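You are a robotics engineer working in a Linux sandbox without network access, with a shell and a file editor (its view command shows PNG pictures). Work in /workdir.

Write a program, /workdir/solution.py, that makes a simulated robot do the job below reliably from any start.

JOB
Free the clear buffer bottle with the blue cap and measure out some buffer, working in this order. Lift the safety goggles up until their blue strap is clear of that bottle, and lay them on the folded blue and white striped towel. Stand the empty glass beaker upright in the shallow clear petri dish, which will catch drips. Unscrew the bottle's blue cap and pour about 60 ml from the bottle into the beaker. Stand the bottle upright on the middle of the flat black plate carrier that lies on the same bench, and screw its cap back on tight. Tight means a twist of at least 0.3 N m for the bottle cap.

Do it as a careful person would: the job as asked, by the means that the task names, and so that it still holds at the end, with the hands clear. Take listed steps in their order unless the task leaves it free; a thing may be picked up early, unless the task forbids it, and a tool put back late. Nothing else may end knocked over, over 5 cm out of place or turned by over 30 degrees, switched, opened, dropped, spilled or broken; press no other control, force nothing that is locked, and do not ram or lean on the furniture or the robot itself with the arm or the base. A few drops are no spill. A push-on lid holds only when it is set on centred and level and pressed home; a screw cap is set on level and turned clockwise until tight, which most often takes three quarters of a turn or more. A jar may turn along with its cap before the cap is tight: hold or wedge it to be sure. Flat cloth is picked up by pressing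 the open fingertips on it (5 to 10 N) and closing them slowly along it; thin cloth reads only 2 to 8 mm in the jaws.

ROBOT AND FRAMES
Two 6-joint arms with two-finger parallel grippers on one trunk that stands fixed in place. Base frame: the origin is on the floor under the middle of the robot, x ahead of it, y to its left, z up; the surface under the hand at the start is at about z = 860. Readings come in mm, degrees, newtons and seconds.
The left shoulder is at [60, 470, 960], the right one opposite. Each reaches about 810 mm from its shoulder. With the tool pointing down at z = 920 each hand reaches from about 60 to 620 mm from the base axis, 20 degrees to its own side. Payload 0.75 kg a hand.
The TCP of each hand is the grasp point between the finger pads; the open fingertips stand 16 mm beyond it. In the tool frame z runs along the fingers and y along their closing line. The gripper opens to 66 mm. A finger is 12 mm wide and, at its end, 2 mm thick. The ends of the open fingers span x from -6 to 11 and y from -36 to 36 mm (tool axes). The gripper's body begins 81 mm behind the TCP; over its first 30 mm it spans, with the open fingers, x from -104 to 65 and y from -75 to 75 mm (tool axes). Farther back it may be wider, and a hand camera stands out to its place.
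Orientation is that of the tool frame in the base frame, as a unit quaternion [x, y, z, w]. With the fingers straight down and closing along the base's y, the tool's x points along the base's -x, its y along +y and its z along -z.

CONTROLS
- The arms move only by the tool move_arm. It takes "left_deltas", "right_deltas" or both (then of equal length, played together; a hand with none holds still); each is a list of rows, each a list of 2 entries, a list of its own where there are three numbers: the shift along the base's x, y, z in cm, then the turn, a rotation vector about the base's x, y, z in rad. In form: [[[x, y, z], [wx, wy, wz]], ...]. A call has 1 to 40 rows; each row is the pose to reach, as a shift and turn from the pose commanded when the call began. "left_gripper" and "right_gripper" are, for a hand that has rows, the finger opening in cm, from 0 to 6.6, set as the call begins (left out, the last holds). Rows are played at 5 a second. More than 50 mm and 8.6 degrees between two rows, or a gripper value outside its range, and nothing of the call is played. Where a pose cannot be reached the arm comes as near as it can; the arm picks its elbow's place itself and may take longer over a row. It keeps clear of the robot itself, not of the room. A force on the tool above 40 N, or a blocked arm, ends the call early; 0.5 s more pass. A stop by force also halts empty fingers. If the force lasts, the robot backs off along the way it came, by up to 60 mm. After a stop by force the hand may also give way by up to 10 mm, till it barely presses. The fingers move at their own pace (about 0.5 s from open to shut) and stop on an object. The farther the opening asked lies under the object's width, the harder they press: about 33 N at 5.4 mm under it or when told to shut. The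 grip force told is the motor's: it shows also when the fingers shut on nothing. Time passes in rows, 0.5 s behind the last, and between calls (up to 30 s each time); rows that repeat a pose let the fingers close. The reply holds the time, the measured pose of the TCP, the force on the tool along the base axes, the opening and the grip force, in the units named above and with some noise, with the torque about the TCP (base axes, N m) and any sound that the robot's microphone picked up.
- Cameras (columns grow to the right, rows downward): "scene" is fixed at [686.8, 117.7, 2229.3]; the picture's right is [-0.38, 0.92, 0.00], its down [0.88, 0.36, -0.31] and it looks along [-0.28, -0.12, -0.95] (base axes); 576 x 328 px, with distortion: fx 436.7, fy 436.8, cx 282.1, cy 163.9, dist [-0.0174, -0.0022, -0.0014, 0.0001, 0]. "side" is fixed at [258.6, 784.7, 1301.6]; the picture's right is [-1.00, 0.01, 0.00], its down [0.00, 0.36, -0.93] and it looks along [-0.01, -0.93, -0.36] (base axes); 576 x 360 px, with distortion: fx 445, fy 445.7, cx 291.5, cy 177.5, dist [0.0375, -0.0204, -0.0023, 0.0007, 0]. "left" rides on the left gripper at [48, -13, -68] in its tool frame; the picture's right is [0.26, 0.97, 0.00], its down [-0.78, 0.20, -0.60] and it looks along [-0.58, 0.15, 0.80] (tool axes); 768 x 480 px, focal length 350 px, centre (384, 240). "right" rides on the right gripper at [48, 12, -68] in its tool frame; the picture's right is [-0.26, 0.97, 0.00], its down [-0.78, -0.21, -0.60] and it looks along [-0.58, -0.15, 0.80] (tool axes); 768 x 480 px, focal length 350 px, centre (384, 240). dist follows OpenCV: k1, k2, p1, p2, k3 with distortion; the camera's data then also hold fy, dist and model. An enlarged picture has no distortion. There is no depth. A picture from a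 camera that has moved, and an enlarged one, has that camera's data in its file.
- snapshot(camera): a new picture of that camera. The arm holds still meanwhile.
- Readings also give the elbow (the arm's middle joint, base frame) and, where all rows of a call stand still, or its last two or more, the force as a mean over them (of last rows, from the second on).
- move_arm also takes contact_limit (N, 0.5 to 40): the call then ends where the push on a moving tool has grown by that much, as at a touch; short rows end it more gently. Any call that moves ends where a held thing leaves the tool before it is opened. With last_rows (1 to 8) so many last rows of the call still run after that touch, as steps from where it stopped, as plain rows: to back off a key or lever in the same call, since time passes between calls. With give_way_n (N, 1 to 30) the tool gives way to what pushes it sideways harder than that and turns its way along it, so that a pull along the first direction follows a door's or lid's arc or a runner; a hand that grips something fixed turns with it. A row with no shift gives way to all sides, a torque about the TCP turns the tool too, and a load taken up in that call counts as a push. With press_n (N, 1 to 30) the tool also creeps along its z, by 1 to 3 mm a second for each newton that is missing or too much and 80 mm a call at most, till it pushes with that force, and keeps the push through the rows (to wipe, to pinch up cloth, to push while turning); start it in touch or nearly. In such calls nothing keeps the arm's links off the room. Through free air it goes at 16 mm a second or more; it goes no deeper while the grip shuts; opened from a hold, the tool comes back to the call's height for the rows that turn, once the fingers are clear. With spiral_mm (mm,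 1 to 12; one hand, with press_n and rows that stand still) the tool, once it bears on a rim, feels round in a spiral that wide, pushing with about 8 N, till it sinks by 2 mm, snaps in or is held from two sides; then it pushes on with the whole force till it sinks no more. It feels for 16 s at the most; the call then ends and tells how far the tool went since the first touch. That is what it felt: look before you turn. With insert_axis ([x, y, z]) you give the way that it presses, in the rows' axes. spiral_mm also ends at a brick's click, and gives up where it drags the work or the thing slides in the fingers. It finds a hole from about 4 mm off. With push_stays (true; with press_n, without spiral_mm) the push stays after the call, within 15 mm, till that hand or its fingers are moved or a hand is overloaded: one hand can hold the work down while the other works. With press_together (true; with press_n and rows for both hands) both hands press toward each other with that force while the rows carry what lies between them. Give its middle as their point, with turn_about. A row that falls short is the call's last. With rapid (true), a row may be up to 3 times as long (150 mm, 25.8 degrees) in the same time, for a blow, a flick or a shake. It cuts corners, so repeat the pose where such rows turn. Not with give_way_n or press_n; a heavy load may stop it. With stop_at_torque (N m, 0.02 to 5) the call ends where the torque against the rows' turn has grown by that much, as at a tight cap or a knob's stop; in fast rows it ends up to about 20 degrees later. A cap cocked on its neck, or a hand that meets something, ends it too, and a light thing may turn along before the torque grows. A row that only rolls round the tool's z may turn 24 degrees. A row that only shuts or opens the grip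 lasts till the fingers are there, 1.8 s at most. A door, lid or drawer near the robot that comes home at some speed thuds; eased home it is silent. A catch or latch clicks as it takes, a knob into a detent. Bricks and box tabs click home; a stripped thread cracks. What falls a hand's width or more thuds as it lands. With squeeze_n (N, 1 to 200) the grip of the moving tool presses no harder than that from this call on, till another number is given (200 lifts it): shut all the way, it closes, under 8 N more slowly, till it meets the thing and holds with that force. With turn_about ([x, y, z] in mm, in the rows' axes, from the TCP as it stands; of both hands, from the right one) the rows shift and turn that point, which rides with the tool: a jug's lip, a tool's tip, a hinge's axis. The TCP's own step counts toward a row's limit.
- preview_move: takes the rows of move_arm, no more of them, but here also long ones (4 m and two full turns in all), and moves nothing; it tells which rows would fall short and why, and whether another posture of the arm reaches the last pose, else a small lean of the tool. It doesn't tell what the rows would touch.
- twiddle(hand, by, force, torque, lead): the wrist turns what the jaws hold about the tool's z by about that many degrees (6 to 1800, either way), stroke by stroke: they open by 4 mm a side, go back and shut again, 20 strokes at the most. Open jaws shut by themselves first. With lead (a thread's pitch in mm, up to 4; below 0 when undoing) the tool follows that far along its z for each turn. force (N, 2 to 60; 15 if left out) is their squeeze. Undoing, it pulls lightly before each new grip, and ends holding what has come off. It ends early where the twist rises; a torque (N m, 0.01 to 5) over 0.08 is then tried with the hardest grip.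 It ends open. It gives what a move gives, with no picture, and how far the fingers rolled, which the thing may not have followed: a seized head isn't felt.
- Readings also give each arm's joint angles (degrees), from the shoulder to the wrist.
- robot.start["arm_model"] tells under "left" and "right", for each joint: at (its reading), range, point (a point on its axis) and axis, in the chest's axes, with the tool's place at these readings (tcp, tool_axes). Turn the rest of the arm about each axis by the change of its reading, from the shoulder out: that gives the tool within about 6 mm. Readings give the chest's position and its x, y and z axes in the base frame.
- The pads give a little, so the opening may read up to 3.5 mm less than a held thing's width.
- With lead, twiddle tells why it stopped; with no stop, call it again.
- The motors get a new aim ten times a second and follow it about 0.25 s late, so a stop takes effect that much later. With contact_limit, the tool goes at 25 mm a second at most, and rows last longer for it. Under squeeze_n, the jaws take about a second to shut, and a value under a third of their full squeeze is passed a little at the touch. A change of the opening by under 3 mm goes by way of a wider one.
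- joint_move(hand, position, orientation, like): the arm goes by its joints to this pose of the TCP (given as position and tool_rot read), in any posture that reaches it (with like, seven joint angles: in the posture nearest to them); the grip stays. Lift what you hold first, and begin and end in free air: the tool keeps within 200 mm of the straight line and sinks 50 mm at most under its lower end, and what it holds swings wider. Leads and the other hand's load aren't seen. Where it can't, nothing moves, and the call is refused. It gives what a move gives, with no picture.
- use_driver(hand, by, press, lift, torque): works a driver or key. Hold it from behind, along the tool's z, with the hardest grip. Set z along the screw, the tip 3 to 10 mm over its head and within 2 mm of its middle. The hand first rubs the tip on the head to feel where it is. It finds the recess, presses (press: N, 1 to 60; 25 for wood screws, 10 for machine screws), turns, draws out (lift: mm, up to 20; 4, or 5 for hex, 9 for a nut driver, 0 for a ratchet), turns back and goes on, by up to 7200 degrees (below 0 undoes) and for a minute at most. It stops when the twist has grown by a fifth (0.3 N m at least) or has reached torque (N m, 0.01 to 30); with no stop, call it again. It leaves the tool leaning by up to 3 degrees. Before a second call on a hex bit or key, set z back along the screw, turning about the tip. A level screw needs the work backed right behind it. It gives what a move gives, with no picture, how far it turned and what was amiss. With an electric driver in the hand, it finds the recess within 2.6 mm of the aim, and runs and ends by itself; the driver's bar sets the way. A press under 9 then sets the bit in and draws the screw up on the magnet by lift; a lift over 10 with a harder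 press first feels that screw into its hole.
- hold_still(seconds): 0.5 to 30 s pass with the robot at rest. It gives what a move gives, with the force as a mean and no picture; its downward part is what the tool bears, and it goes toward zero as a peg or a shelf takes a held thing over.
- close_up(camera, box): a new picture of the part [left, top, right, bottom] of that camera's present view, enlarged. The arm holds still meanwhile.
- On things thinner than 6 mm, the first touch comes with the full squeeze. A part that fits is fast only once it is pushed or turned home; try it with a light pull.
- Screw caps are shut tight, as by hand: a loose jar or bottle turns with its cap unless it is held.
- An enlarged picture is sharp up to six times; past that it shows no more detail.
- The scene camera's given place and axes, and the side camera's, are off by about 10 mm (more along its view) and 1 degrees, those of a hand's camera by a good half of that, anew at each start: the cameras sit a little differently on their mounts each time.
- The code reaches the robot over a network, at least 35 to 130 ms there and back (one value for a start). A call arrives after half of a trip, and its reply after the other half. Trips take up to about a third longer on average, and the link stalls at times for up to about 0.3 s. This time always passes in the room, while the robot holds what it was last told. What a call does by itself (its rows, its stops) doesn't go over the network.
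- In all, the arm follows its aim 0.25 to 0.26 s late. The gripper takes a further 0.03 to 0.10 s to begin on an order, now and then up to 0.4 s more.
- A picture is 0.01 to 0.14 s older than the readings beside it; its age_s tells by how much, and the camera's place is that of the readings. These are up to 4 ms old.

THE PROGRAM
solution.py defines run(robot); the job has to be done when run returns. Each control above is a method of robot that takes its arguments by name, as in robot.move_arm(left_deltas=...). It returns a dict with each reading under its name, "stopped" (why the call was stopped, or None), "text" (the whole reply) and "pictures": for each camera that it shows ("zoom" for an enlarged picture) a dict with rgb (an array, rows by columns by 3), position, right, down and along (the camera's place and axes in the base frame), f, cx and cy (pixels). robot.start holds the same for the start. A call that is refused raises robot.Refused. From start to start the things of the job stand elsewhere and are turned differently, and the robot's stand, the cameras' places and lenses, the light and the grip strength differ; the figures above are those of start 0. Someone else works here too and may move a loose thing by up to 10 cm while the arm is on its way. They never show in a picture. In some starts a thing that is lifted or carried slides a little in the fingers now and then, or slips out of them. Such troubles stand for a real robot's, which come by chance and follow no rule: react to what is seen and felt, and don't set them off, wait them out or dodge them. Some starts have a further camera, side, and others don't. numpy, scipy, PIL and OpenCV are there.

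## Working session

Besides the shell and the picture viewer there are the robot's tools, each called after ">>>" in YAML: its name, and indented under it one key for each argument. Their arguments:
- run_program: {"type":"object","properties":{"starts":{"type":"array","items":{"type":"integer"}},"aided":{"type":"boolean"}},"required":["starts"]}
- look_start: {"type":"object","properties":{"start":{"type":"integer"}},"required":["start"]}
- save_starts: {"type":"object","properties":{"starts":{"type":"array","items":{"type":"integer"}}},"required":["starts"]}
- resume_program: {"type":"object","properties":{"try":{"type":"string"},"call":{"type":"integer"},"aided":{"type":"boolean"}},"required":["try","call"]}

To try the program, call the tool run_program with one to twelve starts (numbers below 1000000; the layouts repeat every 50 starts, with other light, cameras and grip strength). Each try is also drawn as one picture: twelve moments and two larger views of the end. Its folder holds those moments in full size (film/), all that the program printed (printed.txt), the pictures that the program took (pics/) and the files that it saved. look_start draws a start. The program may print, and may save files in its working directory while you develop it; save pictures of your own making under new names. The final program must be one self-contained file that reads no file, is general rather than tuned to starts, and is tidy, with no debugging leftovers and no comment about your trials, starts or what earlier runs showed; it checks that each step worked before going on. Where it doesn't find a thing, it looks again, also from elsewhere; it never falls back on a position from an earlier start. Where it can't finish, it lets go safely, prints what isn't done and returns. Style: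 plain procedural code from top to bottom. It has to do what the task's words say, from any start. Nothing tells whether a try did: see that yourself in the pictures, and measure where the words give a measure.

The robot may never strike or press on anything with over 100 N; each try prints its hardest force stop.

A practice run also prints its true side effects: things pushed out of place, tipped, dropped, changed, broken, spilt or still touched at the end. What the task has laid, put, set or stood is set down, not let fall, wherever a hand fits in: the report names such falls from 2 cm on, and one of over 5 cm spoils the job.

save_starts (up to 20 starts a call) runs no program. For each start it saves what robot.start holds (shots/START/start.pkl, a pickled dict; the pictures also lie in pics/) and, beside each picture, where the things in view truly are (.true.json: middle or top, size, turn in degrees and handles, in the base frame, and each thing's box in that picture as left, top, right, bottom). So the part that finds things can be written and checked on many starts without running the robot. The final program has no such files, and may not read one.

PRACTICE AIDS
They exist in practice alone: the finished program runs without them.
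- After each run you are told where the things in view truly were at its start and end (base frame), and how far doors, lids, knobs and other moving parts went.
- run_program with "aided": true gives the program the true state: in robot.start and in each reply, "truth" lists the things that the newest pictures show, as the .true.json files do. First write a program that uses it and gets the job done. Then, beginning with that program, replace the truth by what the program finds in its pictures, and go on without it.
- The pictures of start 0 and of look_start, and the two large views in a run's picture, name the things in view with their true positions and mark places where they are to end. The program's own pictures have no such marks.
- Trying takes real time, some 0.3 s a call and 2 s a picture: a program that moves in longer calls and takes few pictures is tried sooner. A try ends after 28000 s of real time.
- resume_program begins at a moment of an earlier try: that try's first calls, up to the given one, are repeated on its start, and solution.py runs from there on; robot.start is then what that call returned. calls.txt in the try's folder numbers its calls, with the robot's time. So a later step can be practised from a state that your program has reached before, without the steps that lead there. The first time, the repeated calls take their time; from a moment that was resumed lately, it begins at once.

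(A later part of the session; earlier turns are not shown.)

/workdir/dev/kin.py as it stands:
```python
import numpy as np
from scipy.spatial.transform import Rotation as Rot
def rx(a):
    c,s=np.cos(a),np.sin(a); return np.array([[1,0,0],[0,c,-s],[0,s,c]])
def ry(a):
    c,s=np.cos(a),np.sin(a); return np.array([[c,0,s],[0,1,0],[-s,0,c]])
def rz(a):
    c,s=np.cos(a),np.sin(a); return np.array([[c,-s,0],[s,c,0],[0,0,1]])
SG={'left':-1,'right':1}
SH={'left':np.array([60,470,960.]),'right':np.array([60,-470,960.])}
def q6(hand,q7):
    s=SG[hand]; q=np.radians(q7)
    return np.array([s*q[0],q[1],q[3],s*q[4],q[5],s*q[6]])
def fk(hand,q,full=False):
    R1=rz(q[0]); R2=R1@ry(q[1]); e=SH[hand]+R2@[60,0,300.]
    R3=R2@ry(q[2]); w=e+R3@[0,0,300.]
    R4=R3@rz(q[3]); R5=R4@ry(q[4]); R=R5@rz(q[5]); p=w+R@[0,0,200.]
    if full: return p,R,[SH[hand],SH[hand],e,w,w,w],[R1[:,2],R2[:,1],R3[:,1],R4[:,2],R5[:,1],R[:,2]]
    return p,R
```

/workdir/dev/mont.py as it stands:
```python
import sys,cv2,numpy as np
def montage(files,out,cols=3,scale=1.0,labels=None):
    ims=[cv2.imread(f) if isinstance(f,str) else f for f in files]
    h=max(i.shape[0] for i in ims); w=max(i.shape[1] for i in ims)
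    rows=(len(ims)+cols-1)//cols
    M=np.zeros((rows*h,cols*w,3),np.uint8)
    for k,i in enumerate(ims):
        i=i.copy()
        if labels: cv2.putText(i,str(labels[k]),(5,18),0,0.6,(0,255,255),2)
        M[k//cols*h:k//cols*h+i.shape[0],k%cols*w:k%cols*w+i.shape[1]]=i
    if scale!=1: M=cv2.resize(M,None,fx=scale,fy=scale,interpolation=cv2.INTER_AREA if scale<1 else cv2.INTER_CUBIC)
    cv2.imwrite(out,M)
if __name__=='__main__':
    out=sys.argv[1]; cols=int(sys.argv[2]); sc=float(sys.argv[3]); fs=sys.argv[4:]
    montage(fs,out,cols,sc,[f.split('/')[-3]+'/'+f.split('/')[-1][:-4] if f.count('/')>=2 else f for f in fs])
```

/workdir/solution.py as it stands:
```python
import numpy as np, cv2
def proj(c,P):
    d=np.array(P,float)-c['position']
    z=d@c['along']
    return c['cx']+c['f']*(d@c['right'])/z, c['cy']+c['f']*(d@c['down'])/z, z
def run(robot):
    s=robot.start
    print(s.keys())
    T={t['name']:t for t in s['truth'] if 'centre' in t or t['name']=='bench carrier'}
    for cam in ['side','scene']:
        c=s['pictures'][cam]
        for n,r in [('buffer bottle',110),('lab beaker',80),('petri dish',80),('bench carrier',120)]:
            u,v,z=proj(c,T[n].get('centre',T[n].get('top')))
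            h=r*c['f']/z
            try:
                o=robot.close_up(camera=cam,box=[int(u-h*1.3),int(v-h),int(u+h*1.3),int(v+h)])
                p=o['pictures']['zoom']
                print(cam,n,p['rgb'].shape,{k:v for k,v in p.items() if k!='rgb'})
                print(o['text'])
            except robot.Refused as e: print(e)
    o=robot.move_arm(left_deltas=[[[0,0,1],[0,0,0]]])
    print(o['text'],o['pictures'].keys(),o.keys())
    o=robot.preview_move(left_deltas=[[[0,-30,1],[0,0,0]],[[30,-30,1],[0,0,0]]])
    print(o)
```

```bash
cd /workdir; cat > dev/lib0.py <<'E'
import pickle, cv2
LO=np.radians([-175,-104,2,-175,-105,-175]); HI=np.radians([175,70,178,175,126,175])
UP=np.hypot(60,300); UA=np.arctan2(60,300)
def ik(hand,p,R,ref):
    w=np.asarray(p,float)-R[:,2]*200-SH[hand]
    r=np.hypot(w[0],w[1]); d=np.hypot(r,w[2])
    if d>UP+300-0.5: return None
    q0=np.arctan2(w[1],w[0])
    bend=np.arccos((d*d-UP*UP-9e4)/(2*UP*300))
    a=np.arctan2(r,w[2])-np.arctan2(300*np.sin(bend),UP+300*np.cos(bend))
    q1=a-UA; q2=bend+UA
    M=(rz(q0)@ry(q1+q2)).T@R
    best=None
    for sg in(1,-1):
        q4=sg*np.arccos(np.clip(M[2,2],-1,1)); q3=np.arctan2(sg*M[1,2],sg*M[0,2]); q5=np.arctan2(sg*M[2,1],-sg*M[2,0])
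        q=np.array([q0,q1,q2,q3,q4,q5])
        if np.all(q>=LO) and np.all(q<=HI) and (best is None or np.abs(q-ref).sum()<np.abs(best-ref).sum()): best=q
    return best
def tool(az,pitch,roll=0):
    "az: heading of the fingers, pitch: 0 = down, 90 = level"
    return rz(np.radians(az))@ry(np.radians(180-pitch))@rz(np.radians(roll))
S={}
LOG=[]
def note(r,tag=None):
    if 'left_position' in r: S.update({k:v for k,v in r.items() if k not in('pictures',)})
    if tag: LOG.append((tag,{k:v for k,v in r.items()}))
    return r
def pose(h): return np.array(S[h+'_position']),Rot.from_quat(S[h+'_tool_rot']).as_matrix()
def joints(h): return q6(h,S[h+'_joint angles'])
def rv(R): return Rot.from_matrix(R).as_rotvec()
def mat(v): return Rot.from_rotvec(v).as_matrix()
def play(robot,h,poses,**kw):
    for i in range(0,len(poses),40):
        p0,R0=pose(h) if i==0 else poses[i-1]
        rows=[[((p-p0)/10).tolist(),rv(R@R0.T).tolist()] for p,R in poses[i:i+40]]
        r=note(robot.move_arm(**{h+'_deltas':rows},**kw))
        if r['stopped']: print('STOPPED',h,r['stopped']); break
    return r
def line(robot,h,p,R=None,step=30,turn=6,**kw):
    p0,R0=pose(h); p=np.array(p,float)
    if R is None: R=R0
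    w=rv(R@R0.T); n=int(max(1,np.ceil(np.linalg.norm(p-p0)/step),np.ceil(np.degrees(np.linalg.norm(w))/turn)))
    return play(robot,h,[(p0+(p-p0)*k/n,mat(w*k/n)@R0) for k in range(1,n+1)],**kw)
def jmove(robot,h,p,R,step=30,turn=6,**kw):
    q0=joints(h); q1=ik(h,p,R,q0)
    assert q1 is not None,('no ik',h,p)
    n=1
    while True:
        ps=[fk(h,q0+(q1-q0)*k/n) for k in range(n+1)]
        if all(np.linalg.norm(a[0]-b[0])<step and np.degrees(np.linalg.norm(rv(a[1]@b[1].T)))<turn for a,b in zip(ps,ps[1:])) and np.degrees(np.abs(q1-q0).max())/n<12: break
        n+=1
    return play(robot,h,ps[1:],**kw)
def err(h,p,R):
    p0,R0=pose(h); return np.round(p0-p,1),np.round(np.degrees(rv(R0@R.T)),1)
def snap(robot,cam,tag='snap'):
    r=robot.snapshot(camera=cam); r=dict(r); r['state']=dict(S); LOG.append((tag,r)); return r['pictures'][cam]
def zoom(robot,cam,box,tag='zoom'):
    r=robot.close_up(camera=cam,box=[int(round(b)) for b in box]); r=dict(r); r['state']=dict(S); r['cam']=cam; LOG.append((tag,r)); return r['pictures']['zoom']
def save(): pickle.dump(LOG,open('log.pkl','wb'))
E
cat > dev/exp1.py <<'E'
def run(robot):
    note(robot.start,'start')
    rng=np.random.default_rng(1)
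    for h in('left','right'):
        s=1 if h=='left' else -1
        home=pose(h); n=0
        while n<26:
            p=np.array([rng.uniform(250,500),s*rng.uniform(-60,450),rng.uniform(1060,1180)])
            d=p-SH[h]; az=np.degrees(np.arctan2(d[1],d[0]))
            if n<14: R=tool(az+rng.uniform(-60,60),rng.uniform(-25,30),rng.uniform(-60,60))
            else: R=tool(az+rng.uniform(-40,40),rng.uniform(25,80),rng.uniform(90,170)*(1 if n<20 else -1))
            q=ik(h,p,R,np.radians([0,0,90,0,90,0]))
            if q is None or abs(q[3])>1.3 or q[4]<0.3 or q[2]<0.45: continue
            r=jmove(robot,h,p,R,step=40,turn=8)
            e1=err(h,p,R)
            r=line(robot,h,p,R)
            print(h,n,p.round(),np.degrees(q).round(),e1,err(h,p,R),S[h+'_force'],S['time'])
            snap(robot,h); n+=1
        jmove(robot,h,[300,s*470,1160],tool(0,0))
    for box in([0,0,288,164],[288,0,576,164],[0,164,288,328],[288,164,576,328],[144,82,432,246]): zoom(robot,'scene',box)
    print(LOG[-1][1].keys(),LOG[-8][1].keys(),LOG[-8][1]['truth'][:2])
    save()
E
cat dev/kin.py dev/lib0.py dev/exp1.py > solution.py
```

```text
(no output)
```

>>> run_program:
  starts: [2]
  aided: true

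```text
start 2: the program ran to its end; ended at 201 s after 163 calls; force stops 0; side effects: none; picture: runs/004_start2/film.png
truly, at the start (base frame, mm): safety goggles middle [365.0, 50.0, 897.0], turned -90.0 degrees; blotting towel top [285.0, -250.0, 876.0], turned -109.0 degrees; lab beaker middle [292.0, 248.0, 907.0], turned -101.0 degrees; petri dish top [429.0, 298.0, 864.0], turned 71.0 degrees; buffer bottle middle [375.0, 50.0, 934.0], turned -90.0 degrees; bench carrier top [555.0, -46.0, 884.0], turned -68.0 degrees; bottle cap middle [375.0, 50.0, 1003.0], turned -90.0 degrees; petri dish middle [429.0, 298.0, 867.0], turned 71.0 degrees; blotting towel middle [285.0, -250.0, 868.0], turned -109.0 degrees; teaching block middle [550.0, -610.0, 877.0], turned -82.0 degrees; plate lid middle [570.0, 170.0, 872.0], turned -6.0 degrees; microplate middle [570.0, 170.0, 867.0], turned -6.0 degrees; bench plate reader open key middle [671.0, -278.0, 1042.0], slid to -0.0 (shut 0.0, open 3.0); plate nest middle [570.0, 360.0, 872.0], turned -90.0 degrees
truly, at the end (base frame, mm): safety goggles middle [365.0, 50.0, 897.0], turned -90.0 degrees; blotting towel top [285.0, -250.0, 876.0], turned -109.0 degrees; lab beaker middle [292.0, 248.0, 907.0], turned -101.0 degrees; petri dish top [429.0, 298.0, 864.0], turned 71.0 degrees; buffer bottle middle [375.0, 50.0, 934.0], turned -90.0 degrees; bench carrier top [555.0, -46.0, 884.0], turned -68.0 degrees; blotting towel middle [285.0, -250.0, 868.0], turned -109.0 degrees; petri dish middle [429.0, 298.0, 867.0], turned 71.0 degrees; teaching block middle [550.0, -610.0, 877.0], turned -82.0 degrees; microplate middle [580.0, 520.0, 867.0], turned -95.0 degrees; plate nest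 middle [570.0, 360.0, 872.0], turned -90.0 degrees; bench plate reader open key middle [671.0, -278.0, 1042.0], slid to -0.0 (shut 0.0, open 3.0); incubator door middle [728.0, -527.0, 1034.0], turned to 0.0 degrees (shut 0.0, open 115.0)
truly, parts that move: bench plate reader open key slides from 0 (shut) to 3 (open) mm: -0 at the start, -0 to -0 on the way, -0 at the end; dispenser wash key slides from 0 (shut) to 3 (open) mm: -0 at the start, -0 to -0 on the way, -0 at the end; dispenser fill key slides from 0 (shut) to 3 (open) mm: -0 at the start, -0 to -0 on the way, -0 at the end; barcode scan key slides from 0 (shut) to 3 (open) mm: -0 at the start, -0 to -0 on the way, -0 at the end; bench plate reader read key slides from 0 (shut) to 3 (open) mm: -0 at the start, -0 to -0 on the way, -0 at the end; bench plate reader tray slides from 0 (shut) to 190 (open) mm: 0 at the start, 0 to 0 on the way, 0 at the end; incubator door turns from 0 (shut) to 115 (open) degrees: 0 at the start, 0 to 0 on the way, 0 at the end; incubator power switch turns from -22 (shut) to 22 (open) degrees: 22 at the start, 22 to 22 on the way, 22 at the end
  6.2]), array([ 0.8, -0.8, -0.4])) (array([ 0.5, -1.7, -0.3]), array([ 0.7,  0.3, -0.4])) [-11.1, -1.8, -6.1] 158.3
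right 16 [ 412.  -82. 1145.] [ 55.   9.  73. -23.  62. 168.] (array([ 0.4, -1.7, -3.7]), array([-1.2,  0.6,  0.3])) (array([ 1.2,  1.5, -0.9]), array([-0.4, -0.2, -0.1])) [-1.5, -3.6, 0.0] 162.1
right 17 [ 350. -119. 1177.] [ 65.  -9.  96. -45.  51. 149.] (array([ 3.6,  5.7, -6.3]), array([0.1, 1.3, 0.1])) (array([-0.5,  1.5,  1.2]), array([-0.4, -0.5,  0.7])) [8.5, 13.1, 5.5] 164.8
right 18 [ 273.  -47. 1179.] [ 52. -11. 107.  65.  31.  23.] (array([-1.6, -0.2, -1.1]), array([-0.4,  1.8,  0.6])) (array([ 2.2, -1.2, -0.2]), array([ 0.6, -0. , -0.3])) [10.9, 9.6, 4.0] 168.8
right 19 [ 420. -164. 1110.] [ 34.  -3.  93.  20.  51. 101.] (array([-7.3, -4.6,  8.8]), array([-0.2, -1.5, -0. ])) (array([ 0.5, -1.2, -0.5]), array([-0.6,  0.3, -0.2])) [-12.3, -6.2, -7.4] 172.2
right 20 [ 315. -140. 1124.] [ 63. -10.  98. -27.  62. -79.] (array([ 5.2,  6.2, -6.1]), array([-2. ,  1.3, -0.9])) (array([-0.6, -1.6, -0.2]), array([-1. , -0.3, -0.1])) [6.7, 13.6, 7.5] 179.7
right 21 [ 276. -141. 1076.] [  53.  -23.  127.   19.   21. -122.] (array([-1.7, -0.8,  2.8]), array([0.8, 0.7, 0.5])) (array([ 1.2, -2.9,  2.3]), array([ 0.4, -0.1, -0.3])) [4.5, 4.2, -0.2] 182.3
right 22 [ 292. -407. 1079.] [  -7.  -46.  133.   31.   63. -169.] (array([0.6, 0.6, 5.1]), array([ 0.9, -0.1,  0.1])) (array([-1.6, -1.5,  0.4]), array([-0.1,  0.1,  0.3])) [7.0, -5.7, 6.6] 185.7
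right 23 [ 388. -412. 1060.] [ 35. -28. 139. -74.  48. -26.] (array([-1.7, -2.3,  2.3]), array([-0.5, -0.3, -0.7])) (array([-0.2,  3.5,  0.8]), array([ 0.3, -0.4,  0.4])) [-1.1, 3.4, 5.7] 189.9
right 24 [ 427. -309. 1157.] [  37.  -22.  112.  -42.   42. -104.] (array([-0.8, -3.9, -7.7]), array([-0.7,  0.4, -0.4])) (array([1. , 1.7, 1.1]), array([0.2, 0.1, 0.1])) [-6.8, -8.0, -8.6] 192.7
right 25 [ 472. -402. 1168.] [ 24. -10.  91. -34.  67. -75.] (array([-1. ,  4. ,  0.6]), array([-0.7, -0.2,  0.6])) (array([ 0.4, -1.2,  0.6]), array([ 0. ,  0.1, -0.4])) [-11.0, -3.7, -8.6] 195.6
dict_keys(['stopped', 'text', '1.98 times; it has an f, cx and cy of its own', 'truth', 'pictures', 'state', 'cam']) dict_keys(['stopped', 'text', 'taken', 'truth', 'pictures', 'state']) [{'name': 'safety goggles', 'centre': [365.0, 50.0, 897.0], 'size': [164.0, 159.0, 76.0], 'yaw': -90.0, 'tilt': 1, 'foot_top_z': [859.0, 936.0]}, {'name': 'blotting towel', 'top': [285.0, -250.0, 876.0], 'size': [150.0, 156.0], 'yaw': -109.0}]
```

```bash
cd /workdir; ls runs/004_start2 | head; ls -la runs/004_start2/*.pkl; df -h . | tail -1; head -14 runs/004_start2/printed.txt | cut -c1-230; python3 dev/mont.py pics/m1.png 5 0.45 $(ls runs/004_start2/pics/*_left.png | head -27| tail -25)
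```

```text
calls.txt
film
film.png
log.pkl
pics
printed.txt
solution.py
-rw-r--r-- 1 agent agent 64073983 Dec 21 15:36 runs/004_start2/log.pkl
/dev/vda        252G  1.7G   80G   3% /
left 0 [ 378.  425. 1077.] [ -4.  -4.  92.  -6.  97. -60.] (array([ 0.1, -0.5,  1.7]), array([ 0.3, -0.1, -0.7])) (array([ 0.6,  0.8, -1.5]), array([ 0. , -0.1,  0.1])) [10.4, -0.4, 8.7] 3.1
left 1 [ 457.  149. 1126.] [-33.  34.  27. -15. 110.  60.] (array([-0.3,  1.8, -3.1]), array([0.6, 1.7, 1. ])) (array([ 0.9, -1.6, -2. ]), array([ 0.1,  0.5, -0.6])) [12.4, -7.8, 10.1] 8.7
left 2 [ 332.  342. 1096.] [-26.   0.  84.   2. 113.  -7.] (array([ 2.7, -3.8,  0. ]), array([ 1.4,  0.4, -1.2])) (array([-1.6,  1.4,  1.2]), array([0.3, 0.1, 0.1])) [14.5, -7.1, 8.7] 12.5
left 3 [ 260.  210. 1115.] [-47.  -9.  90.  -9.  93.  99.] (array([ 0.7,  1.1, -0. ]), array([0.9, 2.4, 0.6])) (array([-0.1, -0.4,  0.7]), array([-0.2,  0.6, -0.2])) [10.4, -9.6, 9.8] 17.3
left 4 [ 287.  358. 1142.] [-21. -11.  87.  -8. 116.   5.] (array([-1.1,  0.8, -1.9]), array([ 2.1,  1.1, -1.5])) (array([-0.2,  0.7,  0.3]), array([0.4, 0.7, 0.1])) [0.9, -0.7, -4.8] 21.9
left 5 [ 304.  266. 1157.] [-32.   1.  71. -14. 118. -56.] (array([-1. ,  2.6,  5.3]), array([ 1.5, -1.9, -0.1])) (array([-1.3, -1.5,  4.1]), array([-0.1, -0.2,  0.3])) [-1.6, 0.3, 2.9] 24.5
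left 6 [ 457.  392. 1139.] [ -6.   1.  76. -10.  89.  -0.] (array([ 0.8, -2.5, -6.1]), array([-0.4,  1.2, -0.2])) (array([ 2.2,  0.9, -6.3]), array([-0.1,  0.8, -0.2])) [6.2, -2.5, 2.1] 27.1
left 7 [ 276.  263. 1106.] [-47. -17. 100.   6.  88. -39.] (array([-0.5,  0.2,  5.6]), array([ 0.7, -0.7, -0.3])) (array([-1.6, -1.1,  1.3]), array([ 0.5, -0.6, -0.1])) [7.5, -9.6, 9.4] 29.9
left 8 [ 467.  262. 1157.] [-26.  25.  35.  -2. 115. -18.] (array([-1.4,  1.3,  0.2]), array([-0.6,  0.2,  0.6])) (array([ 0.6,  1.5, -0. ]), array([-0.3,  0.2, -0.1])) [-20.7, 11.1, -15.7] 32.6
left 9 [ 397.  368. 1147.] [-17.   1.  72.   0. 107.   0.] (array([ 5. , -3.7, -3.9]), array([-0.2,  0.6, -0.2])) (array([-0.2,  0.9, -1.4]), array([ 0.3,  0.1, -0.1])) [16.4, -5.2, 12.8] 34.8
left 10 [ 493.  335. 1155.] [-19.  21.  43.   5. 110.  19.] (array([-6.5,  3.8,  3.4]), array([-1. , -0.3,  0.3])) (array([ 1. , -0.5,  0.3]), array([-0.2, -0.2, -0.1])) [-23.1, 8.8, -19.0] 36.8
left 11 [ 422.  195. 1069.] [-37.  33.  41.   0. 120. -43.] (array([1.3, 1. , 2. ]), array([ 0.9, -0.4, -0.7])) (array([-1. , -2.7,  0.3]), array([ 0.3,  0.3, -0.1])) [9.1, -8.0, 9.1] 39.4
left 12 [ 377.  340. 1095.] [-24.  -5.  89.   2.  93. -75.] (array([ 3.4, -2.8, -5.1]), array([ 0.4,  0.8, -0.4])) (array([-0.5,  1. , -0.5]), array([0.1, 0. , 0.4])) [13.0, -6.9, 8.0] 42.2
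left 13 [ 297.  140. 1088.] [-53.  12.  70.  -2. 101.  17.] (array([-3. ,  4.4,  3.3]), array([-0.1,  1.9,  1. ])) (array([-1.4,  0.6,  1.6]), array([-0.2,  0.6, -0.2])) [-7.6, 11.5, -6.4] 46.8
```

View /workdir/pics/m1.png

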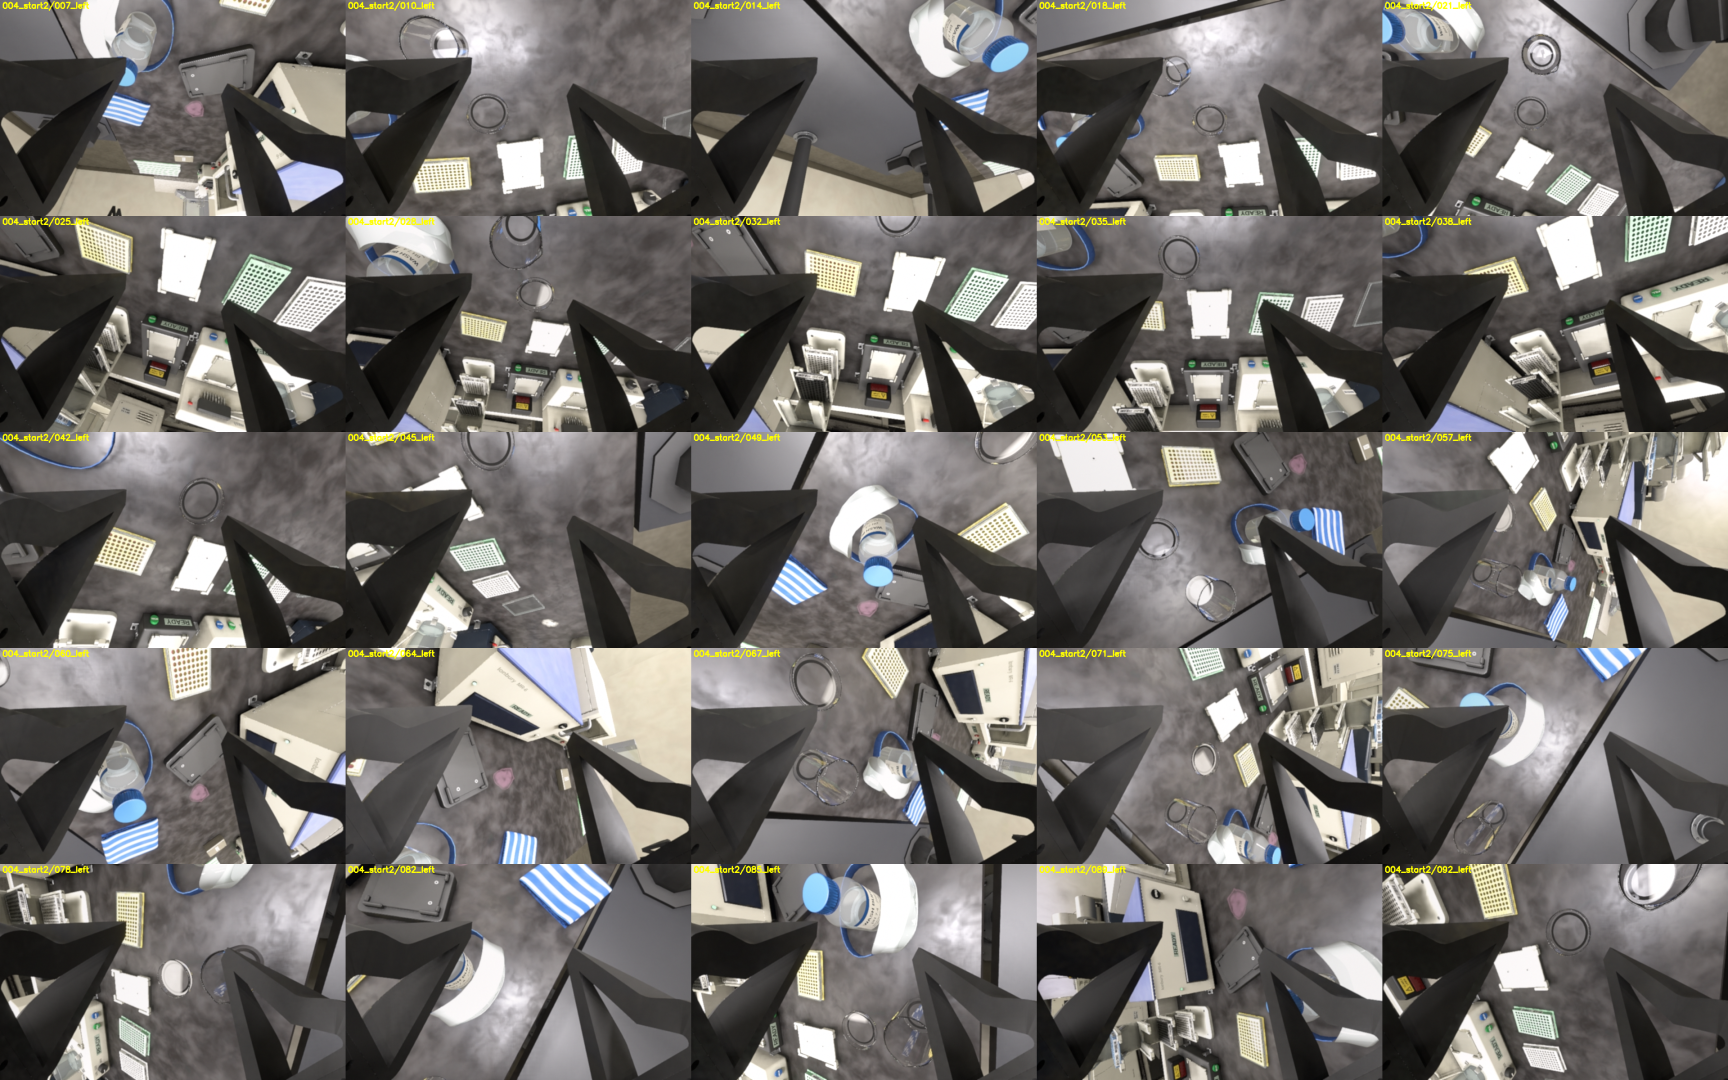

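```bash
cd /workdir; cat > dev/vis0.py <<'E'
import sys; sys.path.insert(0,'dev')
import pickle,cv2,numpy as np
from kin import *
np.set_printoptions(precision=2,suppress=True,linewidth=200)
def camR(c):
    R=np.stack([c['right'],c['down'],c['along']],1); u,_,v=np.linalg.svd(R); return u@v
def project(c,P):
    d=(np.asarray(P,float)-c['position'])@camR(c)
    z=np.maximum(d[...,2],1e-3); x=d[...,0]/z; y=d[...,1]/z
    if 'dist' in c:
        k1,k2,p1,p2,k3=c['dist']; r=np.minimum(x*x+y*y,2); g=1+k1*r+k2*r*r+k3*r**3
        x,y=x*g+2*p1*x*y+p2*(r+2*x*x),y*g+p1*(r+2*y*y)+2*p2*x*y
    return np.stack([c['cx']+c['f']*x-.5,c['cy']+c.get('fy',c['f'])*y-.5],-1)
X0,X1,Y0,Y1,RES=150,800,-650,650,1.5
gx,gy=np.meshgrid(np.arange(X0,X1,RES),np.arange(Y0,Y1,RES),indexing='ij')
def ortho(c,z=860,img=None):
    uv=project(c,np.stack([gx,gy,np.full_like(gx,z)],-1)).astype(np.float32)
    return cv2.remap(c['rgb'] if img is None else img,uv[...,0],uv[...,1],cv2.INTER_LINEAR)
def show(im,f): cv2.imwrite(f,im[...,::-1] if im.ndim==3 else im)
E
python3 - <<'E'
exec(open('dev/vis0.py').read())
L=pickle.load(open('runs/004_start2/log.pkl','rb'))
Z=[r['pictures']['zoom'] for t,r in L if t=='zoom']
Hs=[r['pictures'] for t,r in L if t=='snap']
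o=np.zeros(gx.shape+(3,),np.uint8)
for z in Z:
    a=ortho(z); m=ortho(z,img=np.full(z['rgb'].shape[:2],255,np.uint8))==255; o[m]=a[m]
def bp(a):
    g=np.log(a.astype(np.float32).mean(2)+5); d=cv2.GaussianBlur(g,(0,0),1.2)-cv2.GaussianBlur(g,(0,0),6)
    return np.repeat(np.clip(128+d*1200,0,255).astype(np.uint8)[...,None],3,2)
ims=[o,ortho(Hs[1]['left']),ortho(Hs[26+3]['right'])]
show(np.vstack([np.hstack([i,bp(i)]) for i in ims]),'pics/m1.png')
E
```

```text
(no output)
```

View /workdir/pics/m1.png

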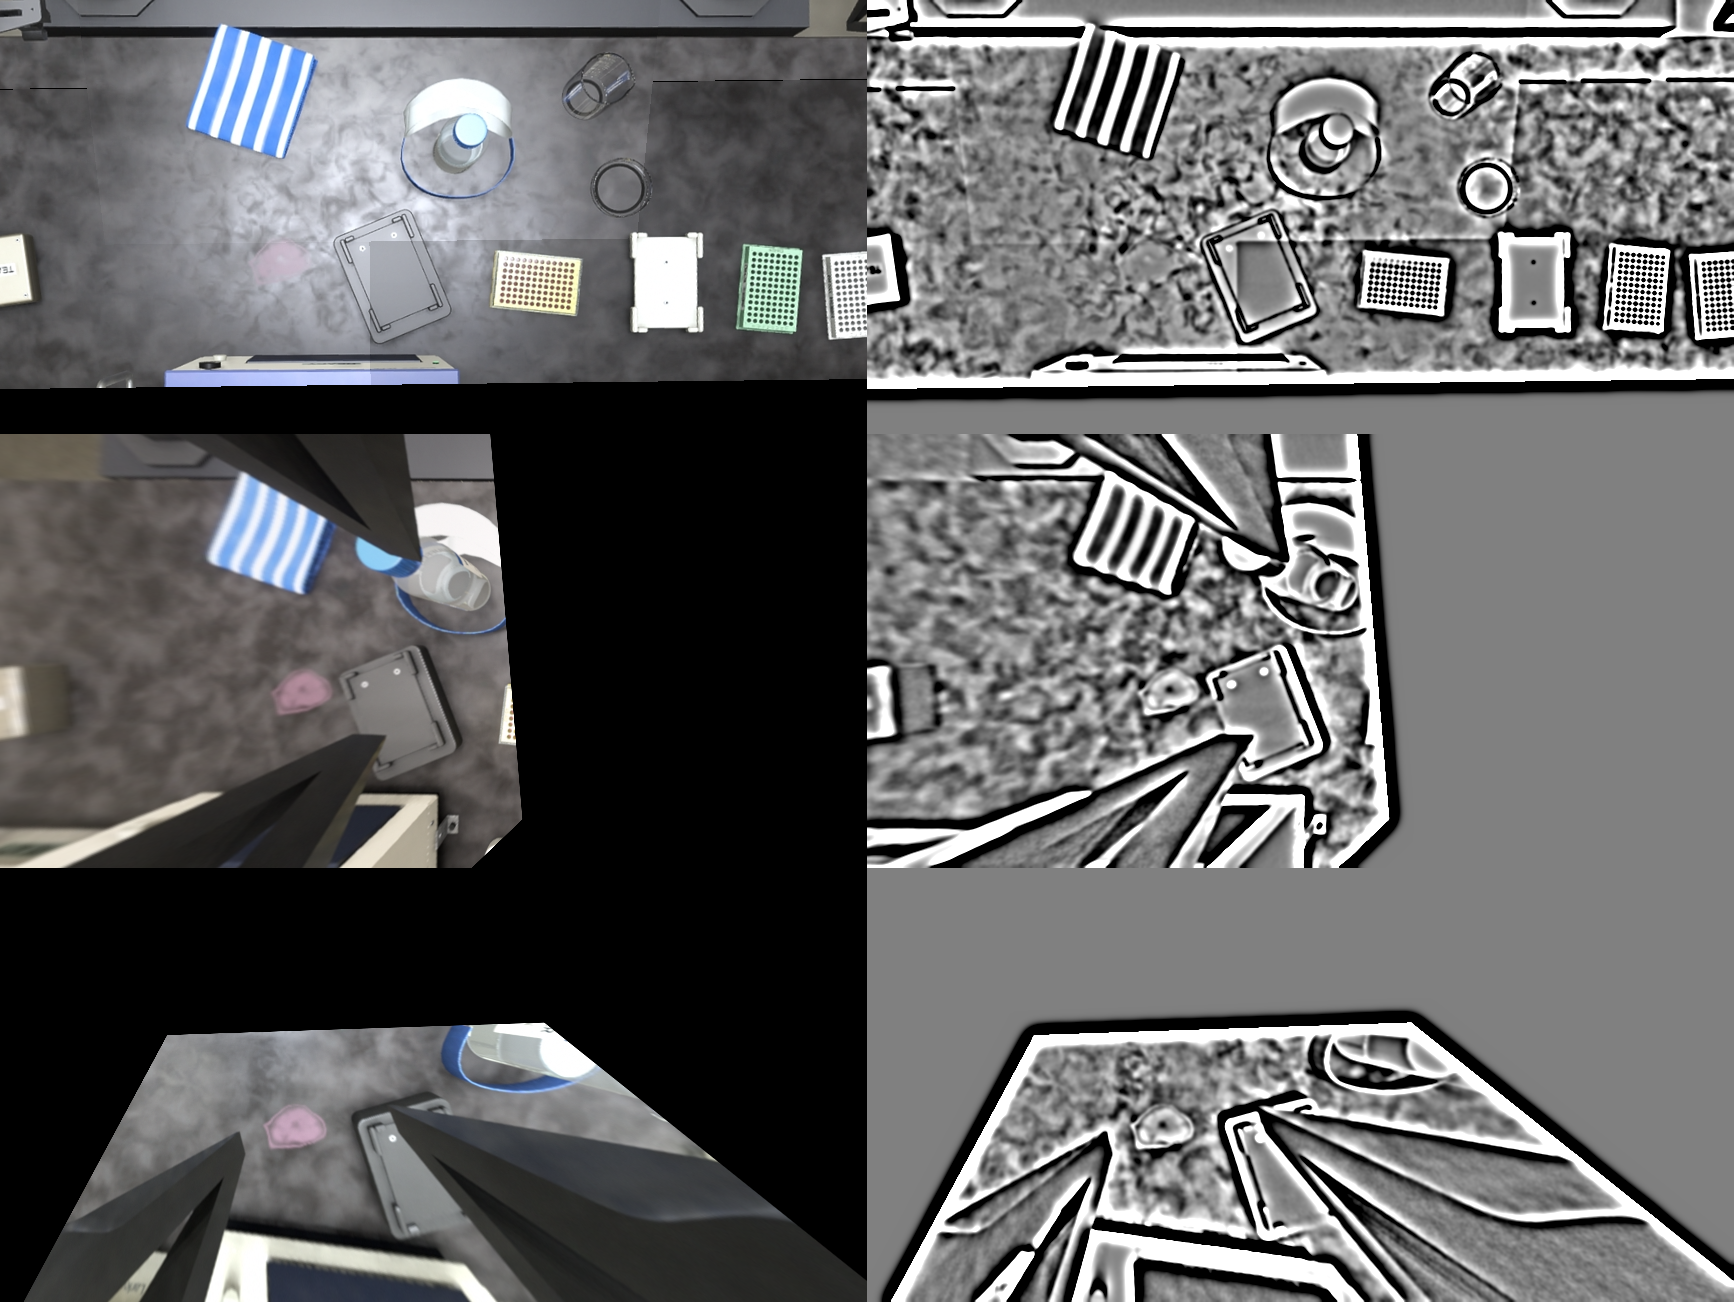

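```bash
cd /workdir; cat > dev/ba0.py <<'E'
exec(open('dev/vis0.py').read())
from scipy.optimize import least_squares
import time
def mat(v): return Rot.from_rotvec(v).as_matrix()
def rv(R): return Rot.from_matrix(R).as_rotvec()
def moved(c,x):
    R=mat(x[3:])@camR(c); d=dict(c); d.update(position=c['position']+x[:3],right=R[:,0],down=R[:,1],along=R[:,2]); return d
def rays(c,uv):
    return np.concatenate([(uv+.5-[c['cx'],c['cy']])/c['f'],np.ones(uv.shape[:-1]+(1,))],-1)
def hit(c,d,z=860):
    w=d@camR(c).T; return c['position']+w*((z-c['position'][2])/w[...,2])[...,None]
G=np.stack([gx,gy,np.full_like(gx,860)],-1)
def texture(c):
    img=c['rgb'].astype(np.float32)
    g=np.log(cv2.GaussianBlur(img.mean(2),(0,0),.7)+8)
    ok=c.get('mask',np.ones(g.shape,bool))&((img.max(2)-img.min(2))<0.25*img.max(2)+8)&(img.max(2)<235)
    uv=project(c,G).astype(np.float32)
    d=G-c['position']; z=d@c['along']; dist=np.linalg.norm(d,axis=2)
    px=z*z/dist/c['f']*dist/np.abs(d[...,2])
    m=(cv2.remap(ok.astype(np.float32),uv[...,0],uv[...,1],cv2.INTER_LINEAR)>.99)&(z>20)&(px<4)&(gx>212)&(gx<690)
    o=cv2.remap(g,uv[...,0],uv[...,1],cv2.INTER_LINEAR)
    def blur(s,m):
        w=cv2.GaussianBlur(m.astype(np.float32),(0,0),s); return cv2.GaussianBlur(o*m,(0,0),s)/(w+1e-6)
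    e=np.abs(blur(.7,m)-blur(2,m))>0.055
    m&=~(cv2.dilate(e.astype(np.uint8),np.ones((7,7)))>0)
    t=(blur(1.1,m)-blur(6,m))*m
    sd=np.sqrt(cv2.GaussianBlur(t*t,(0,0),12)/(cv2.GaussianBlur(m.astype(np.float32),(0,0),12)+1e-3))
    return np.clip(t/(sd+.006),-2,2).astype(np.float32),m
def match(A,B,search,half=18,stride=14,thr=.5):
    (ta,ma),(tb,mb)=A,B; out=[]; k=2*half+1
    cov=cv2.blur(ma.astype(np.float32),(k,k),borderType=cv2.BORDER_CONSTANT); cob=cv2.blur(mb.astype(np.float32),(k,k),borderType=cv2.BORDER_CONSTANT)
    pb=np.pad(tb,search+half)
    for i in range(half,ta.shape[0]-half,stride):
        for j in range(half,ta.shape[1]-half,stride):
            if cov[i,j]<.75 or cob[i,j]<.5: continue
            r=cv2.matchTemplate(pb[i:i+2*search+k,j:j+2*search+k]+0,ta[i-half:i+half+1,j-half:j+half+1],cv2.TM_CCORR)
            r/= (ta[i-half:i+half+1,j-half:j+half+1]**2).sum()+1e-6
            a,b=np.unravel_index(r.argmax(),r.shape)
            if r[a,b]<thr or min(a,b)==0 or max(a,b)==2*search: continue
            da=(r[a+1,b]-r[a-1,b])/(2*(2*r[a,b]-r[a+1,b]-r[a-1,b])); db=(r[a,b+1]-r[a,b-1])/(2*(2*r[a,b]-r[a,b+1]-r[a,b-1]))
            out.append([X0+RES*i,Y0+RES*j,860,X0+RES*(i+a+da-search),Y0+RES*(j+b+db-search),860])
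    return np.array(out).reshape(-1,6)
def consensus(m,tol):
    if len(m)<5: return m[:0]
    H,inl=cv2.estimateAffine2D(m[:,:2].astype(np.float32),m[:,3:5].astype(np.float32),ransacReprojThreshold=tol)
    if H is None or inl.sum()<6 or np.abs(H[:,:2]-np.eye(2)).max()>.25: return m[:0]
    return m[inl[:,0]>0]
def tocam(c,P): 
    d=(P-c['position'])@camR(c); return d/d[:,2:]
def solve(cams0,group,X,pairs,prior):
    from scipy.sparse import lil_matrix
    n=len(X)
    R0=[camR(c) for c in cams0]; P0=[c['position'] for c in cams0]
    for it in range(8):
        H=np.zeros((6*n,6*n)); g=np.zeros(6*n); E=[]
        for k in range(n): H[6*k:6*k+6,6*k:6*k+6]+=np.diag(1/prior[k]**2); g[6*k:6*k+6]+=X[k]/prior[k]**2
        for a,b,da,db in pairs:
            J=[];Q=[]
            for v,d in((a,da),(b,db)):
                x=X[group[v]]; p=P0[v]+x[:3]; w=d@(mat(x[3:])@R0[v]).T; w=w*((860-p[2])/w[:,2])[:,None]; Q.append((p+w)[:,:2])
                A=np.zeros((len(w),2,3)); A[:,0,0]=A[:,1,1]=1; A[:,:,2]=-w[:,:2]/w[:,2:]
                K=np.cross(np.eye(3)[None],w[:,None,:]).transpose(0,2,1)
                J.append(np.concatenate([A,A@K],2))
            r=Q[0]-Q[1]; e=np.linalg.norm(r,axis=1); E.append(e); W=1/(1+(e/max(.7,8*.5**it))**2)/1.0
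            Jf=np.concatenate([J[0],-J[1]],2); idx=np.r_[6*group[a]:6*group[a]+6,6*group[b]:6*group[b]+6]
            H[np.ix_(idx,idx)]+=np.einsum('nij,n,nik->jk',Jf,W,Jf); g[idx]+=np.einsum('nij,n,ni->j',Jf,W,r)
        dx=np.linalg.solve(H,-g).reshape(n,6)
        for k in range(n): X[k]=np.r_[X[k][:3]+dx[k,:3],rv(mat(dx[k,3:])@mat(X[k][3:]))]
    return X,np.concatenate(E),np.sqrt(np.diag(np.linalg.inv(H))).reshape(n,6)
if __name__=='__main__':
    run=sys.argv[1]
    L=pickle.load(open(f'runs/{run}/log.pkl','rb'))
    cams=[];meta=[]
    for t,r in L:
        if t=='snap':
            h=list(r['pictures'])[0]; cams.append(dict(r['pictures'][h])); meta.append((h,r['state']))
    for h in('left','right'):
        st=np.stack([c['rgb'].mean(2) for c,m in zip(cams,meta) if m[0]==h][:14])
        fm=cv2.dilate((np.percentile(st,85,axis=0)<np.percentile(np.percentile(st,85,axis=0),45)).astype(np.uint8),np.ones((5,5)))==0
        cv2.imwrite(f'pics/mask_{h}.png',fm.astype(np.uint8)*255)
        for c,m in zip(cams,meta):
            if m[0]==h: c['mask']=fm
    nh=len(cams); group=list(range(nh))
    for t,r in L:
        if t=='zoom': cams.append(dict(r['pictures']['zoom'])); group.append(nh)
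    X=np.zeros((nh+1,6)); prior=[np.array([12,12,12,.05,.05,.05])]*nh+[np.array([8,8,12,.015,.015,.015])]
    for search,tol in((36,4),(24,3),(6,2),(4,2)):
        t0=time.time()
        cur=[moved(c,X[g]) for c,g in zip(cams,group)]; T=[texture(c) for c in cur]; pairs=[]
        for a in range(nh):
            for b in range(a+1,len(cams)):
                if (T[a][1]&T[b][1]).sum()<5000: continue
                m=consensus(match(T[a],T[b],search,stride=18),tol)
                if len(m): pairs.append((a,b,tocam(cur[a],m[:,:3]),tocam(cur[b],m[:,3:])))
        X,E,sd=solve(cams,group,X,pairs,prior)
        print(search,len(pairs),len(E),np.percentile(E,[50,75,90]),'scene pairs',sum(len(p[2]) for p in pairs if p[1]>=nh),time.time()-t0)
    for k in range(nh+1): print(k,X[k][:3],np.degrees(X[k][3:]),sum(len(p[2]) for p in pairs if k in(group[p[0]],group[p[1]])))
    for c in cams: c.pop('rgb'); c.pop('mask',None)
    pickle.dump((cams,group,meta,X,pairs),open(f'runs/{run}/ba.pkl','wb'))
E
python3 dev/ba0.py 004_start2
```

```text
36 443 6132 [1.03 1.7  2.65] scene pairs 672 21.051687240600586
24 518 7477 [0.92 1.54 2.25] scene pairs 975 17.276350259780884
6 479 6477 [0.82 1.4  2.  ] scene pairs 862 41.48697853088379
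4 490 6589 [0.82 1.39 1.97] scene pairs 859 41.31130361557007
0 [  3.21 -11.09  -1.74] [-1.42 -0.78 -0.04] 38
1 [-1.84 -7.49  2.62] [-0.06  1.13 -0.51] 212
2 [ 13.05 -15.77  -2.03] [-0.76  1.13  0.14] 119
3 [ 0.78 -5.88  0.58] [0.2  0.94 0.09] 112
4 [ 14.13 -15.88  -3.89] [-0.54  1.03 -0.17] 236
5 [14.5  -7.01 -1.82] [-0.95  1.27 -0.1 ] 170
6 [  3.1  -11.32  -1.57] [-2.05  0.65 -0.31] 19
7 [ 8.59 -9.17  0.72] [-0.97  1.34 -0.07] 94
8 [ 2.89 -9.62 -4.01] [-1.36  0.67 -0.44] 100
9 [  8.07 -16.53  -2.05] [-1.07  0.96 -0.03] 142
10 [  2.43 -15.08  -2.72] [-1.25  1.   -0.51] 82
11 [ 8.76 -8.09  2.18] [-0.9   1.12 -0.09] 77
12 [ 9.14 -6.03  4.49] [-2.22  1.01 -0.01] 106
13 [ 5.82 -8.54  0.99] [-0.07  1.5   0.01] 692
14 [-3.74 -4.76 -8.3 ] [-1.23  0.6   0.09] 284
15 [ -0.09 -16.2   -9.93] [-1.3   0.14  0.05] 196
16 [-6.17 -9.19 -4.28] [-0.57  1.08  0.29] 518
17 [-10.     0.65 -14.36] [-1.12  1.24  0.26] 495
18 [-3.17 -9.97 -4.89] [-0.94  0.72  0.45] 129
19 [  1.11 -17.9  -11.15] [-0.75  0.9   0.21] 185
20 [-0.99  8.49 -6.9 ] [-0.55  0.67  0.25] 109
21 [ 3.24  1.6  -2.78] [-1.26  1.13 -0.17] 295
22 [12.53 14.9  -4.83] [-1.2   2.56 -0.27] 195
23 [ 5.85  3.78 -2.43] [-0.88  1.47 -0.02] 18
24 [ 1.96 13.53 -5.94] [-1.3   1.46 -0.64] 460
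25 [ 5.3  -3.33  0.41] [-1.71  0.9  -0.03] 207
26 [-5.42 -1.62 -6.38] [-0.91 -0.77  2.19] 14
27 [ 0.45  7.99 -6.45] [-2.66 -0.75  2.83] 25
28 [-8.37  3.38 -3.76] [-2.52  0.6   3.23] 222
29 [-8.54  4.6  -7.13] [-2.92 -0.9   3.34] 344
30 [-2.6   7.25 -7.59] [-0.87  1.63  3.39] 82
31 [-5.34 11.91 -4.6 ] [-0.6   1.94  2.61] 352
32 [-0.2   3.25 -5.64] [-2.27  0.17  2.95] 385
33 [ 4.86 -4.81 -2.61] [-3.51 -1.67  1.87] 88
34 [ 0.17  7.26 -8.2 ] [-2.04  0.88  2.87] 260
35 [ 0.9  -0.13 -4.58] [-2.37 -0.5   2.63] 315
36 [-0.25  9.53 -3.4 ] [-2.11  0.34  3.35] 59
37 [ 2.92  5.26 -2.79] [-2.29 -0.35  3.13] 114
38 [ 2.1   2.42 -5.02] [-2.17 -0.13  2.99] 293
39 [-10.06   6.6   -7.29] [-2.37 -0.16  3.57] 405
40 [ -2.8    4.76 -10.1 ] [-3.76 -1.92  2.91] 574
41 [ -8.99   7.38 -11.03] [-2.65 -1.97  3.62] 570
42 [ -5.49   2.96 -11.45] [-4.45 -1.22  1.58] 355
43 [ -0.21   4.76 -13.82] [-4.85 -2.03  0.2 ] 194
44 [ -3.85   2.59 -18.29] [-1.83 -4.59  2.6 ] 212
45 [ -8.48   6.08 -11.07] [-3.64 -1.6   3.03] 255
46 [ 0.45  4.7  -2.95] [-4.03 -1.78  1.74] 343
47 [ 1.8   8.09 -2.27] [-3.52 -2.64  2.93] 51
48 [-2.72 14.84 -3.35] [-3.3   0.19  3.43] 344
49 [-4.42 13.01  2.67] [-5.14 -0.18  0.32] 345
50 [-6.51 11.2  -5.57] [-5.18 -0.43  0.47] 426
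51 [-7.92 10.93 -4.22] [-4.12  1.64  1.18] 402
52 [ -8.86   5.21 -42.97] [ 0.65  0.41 -1.15] 859
```

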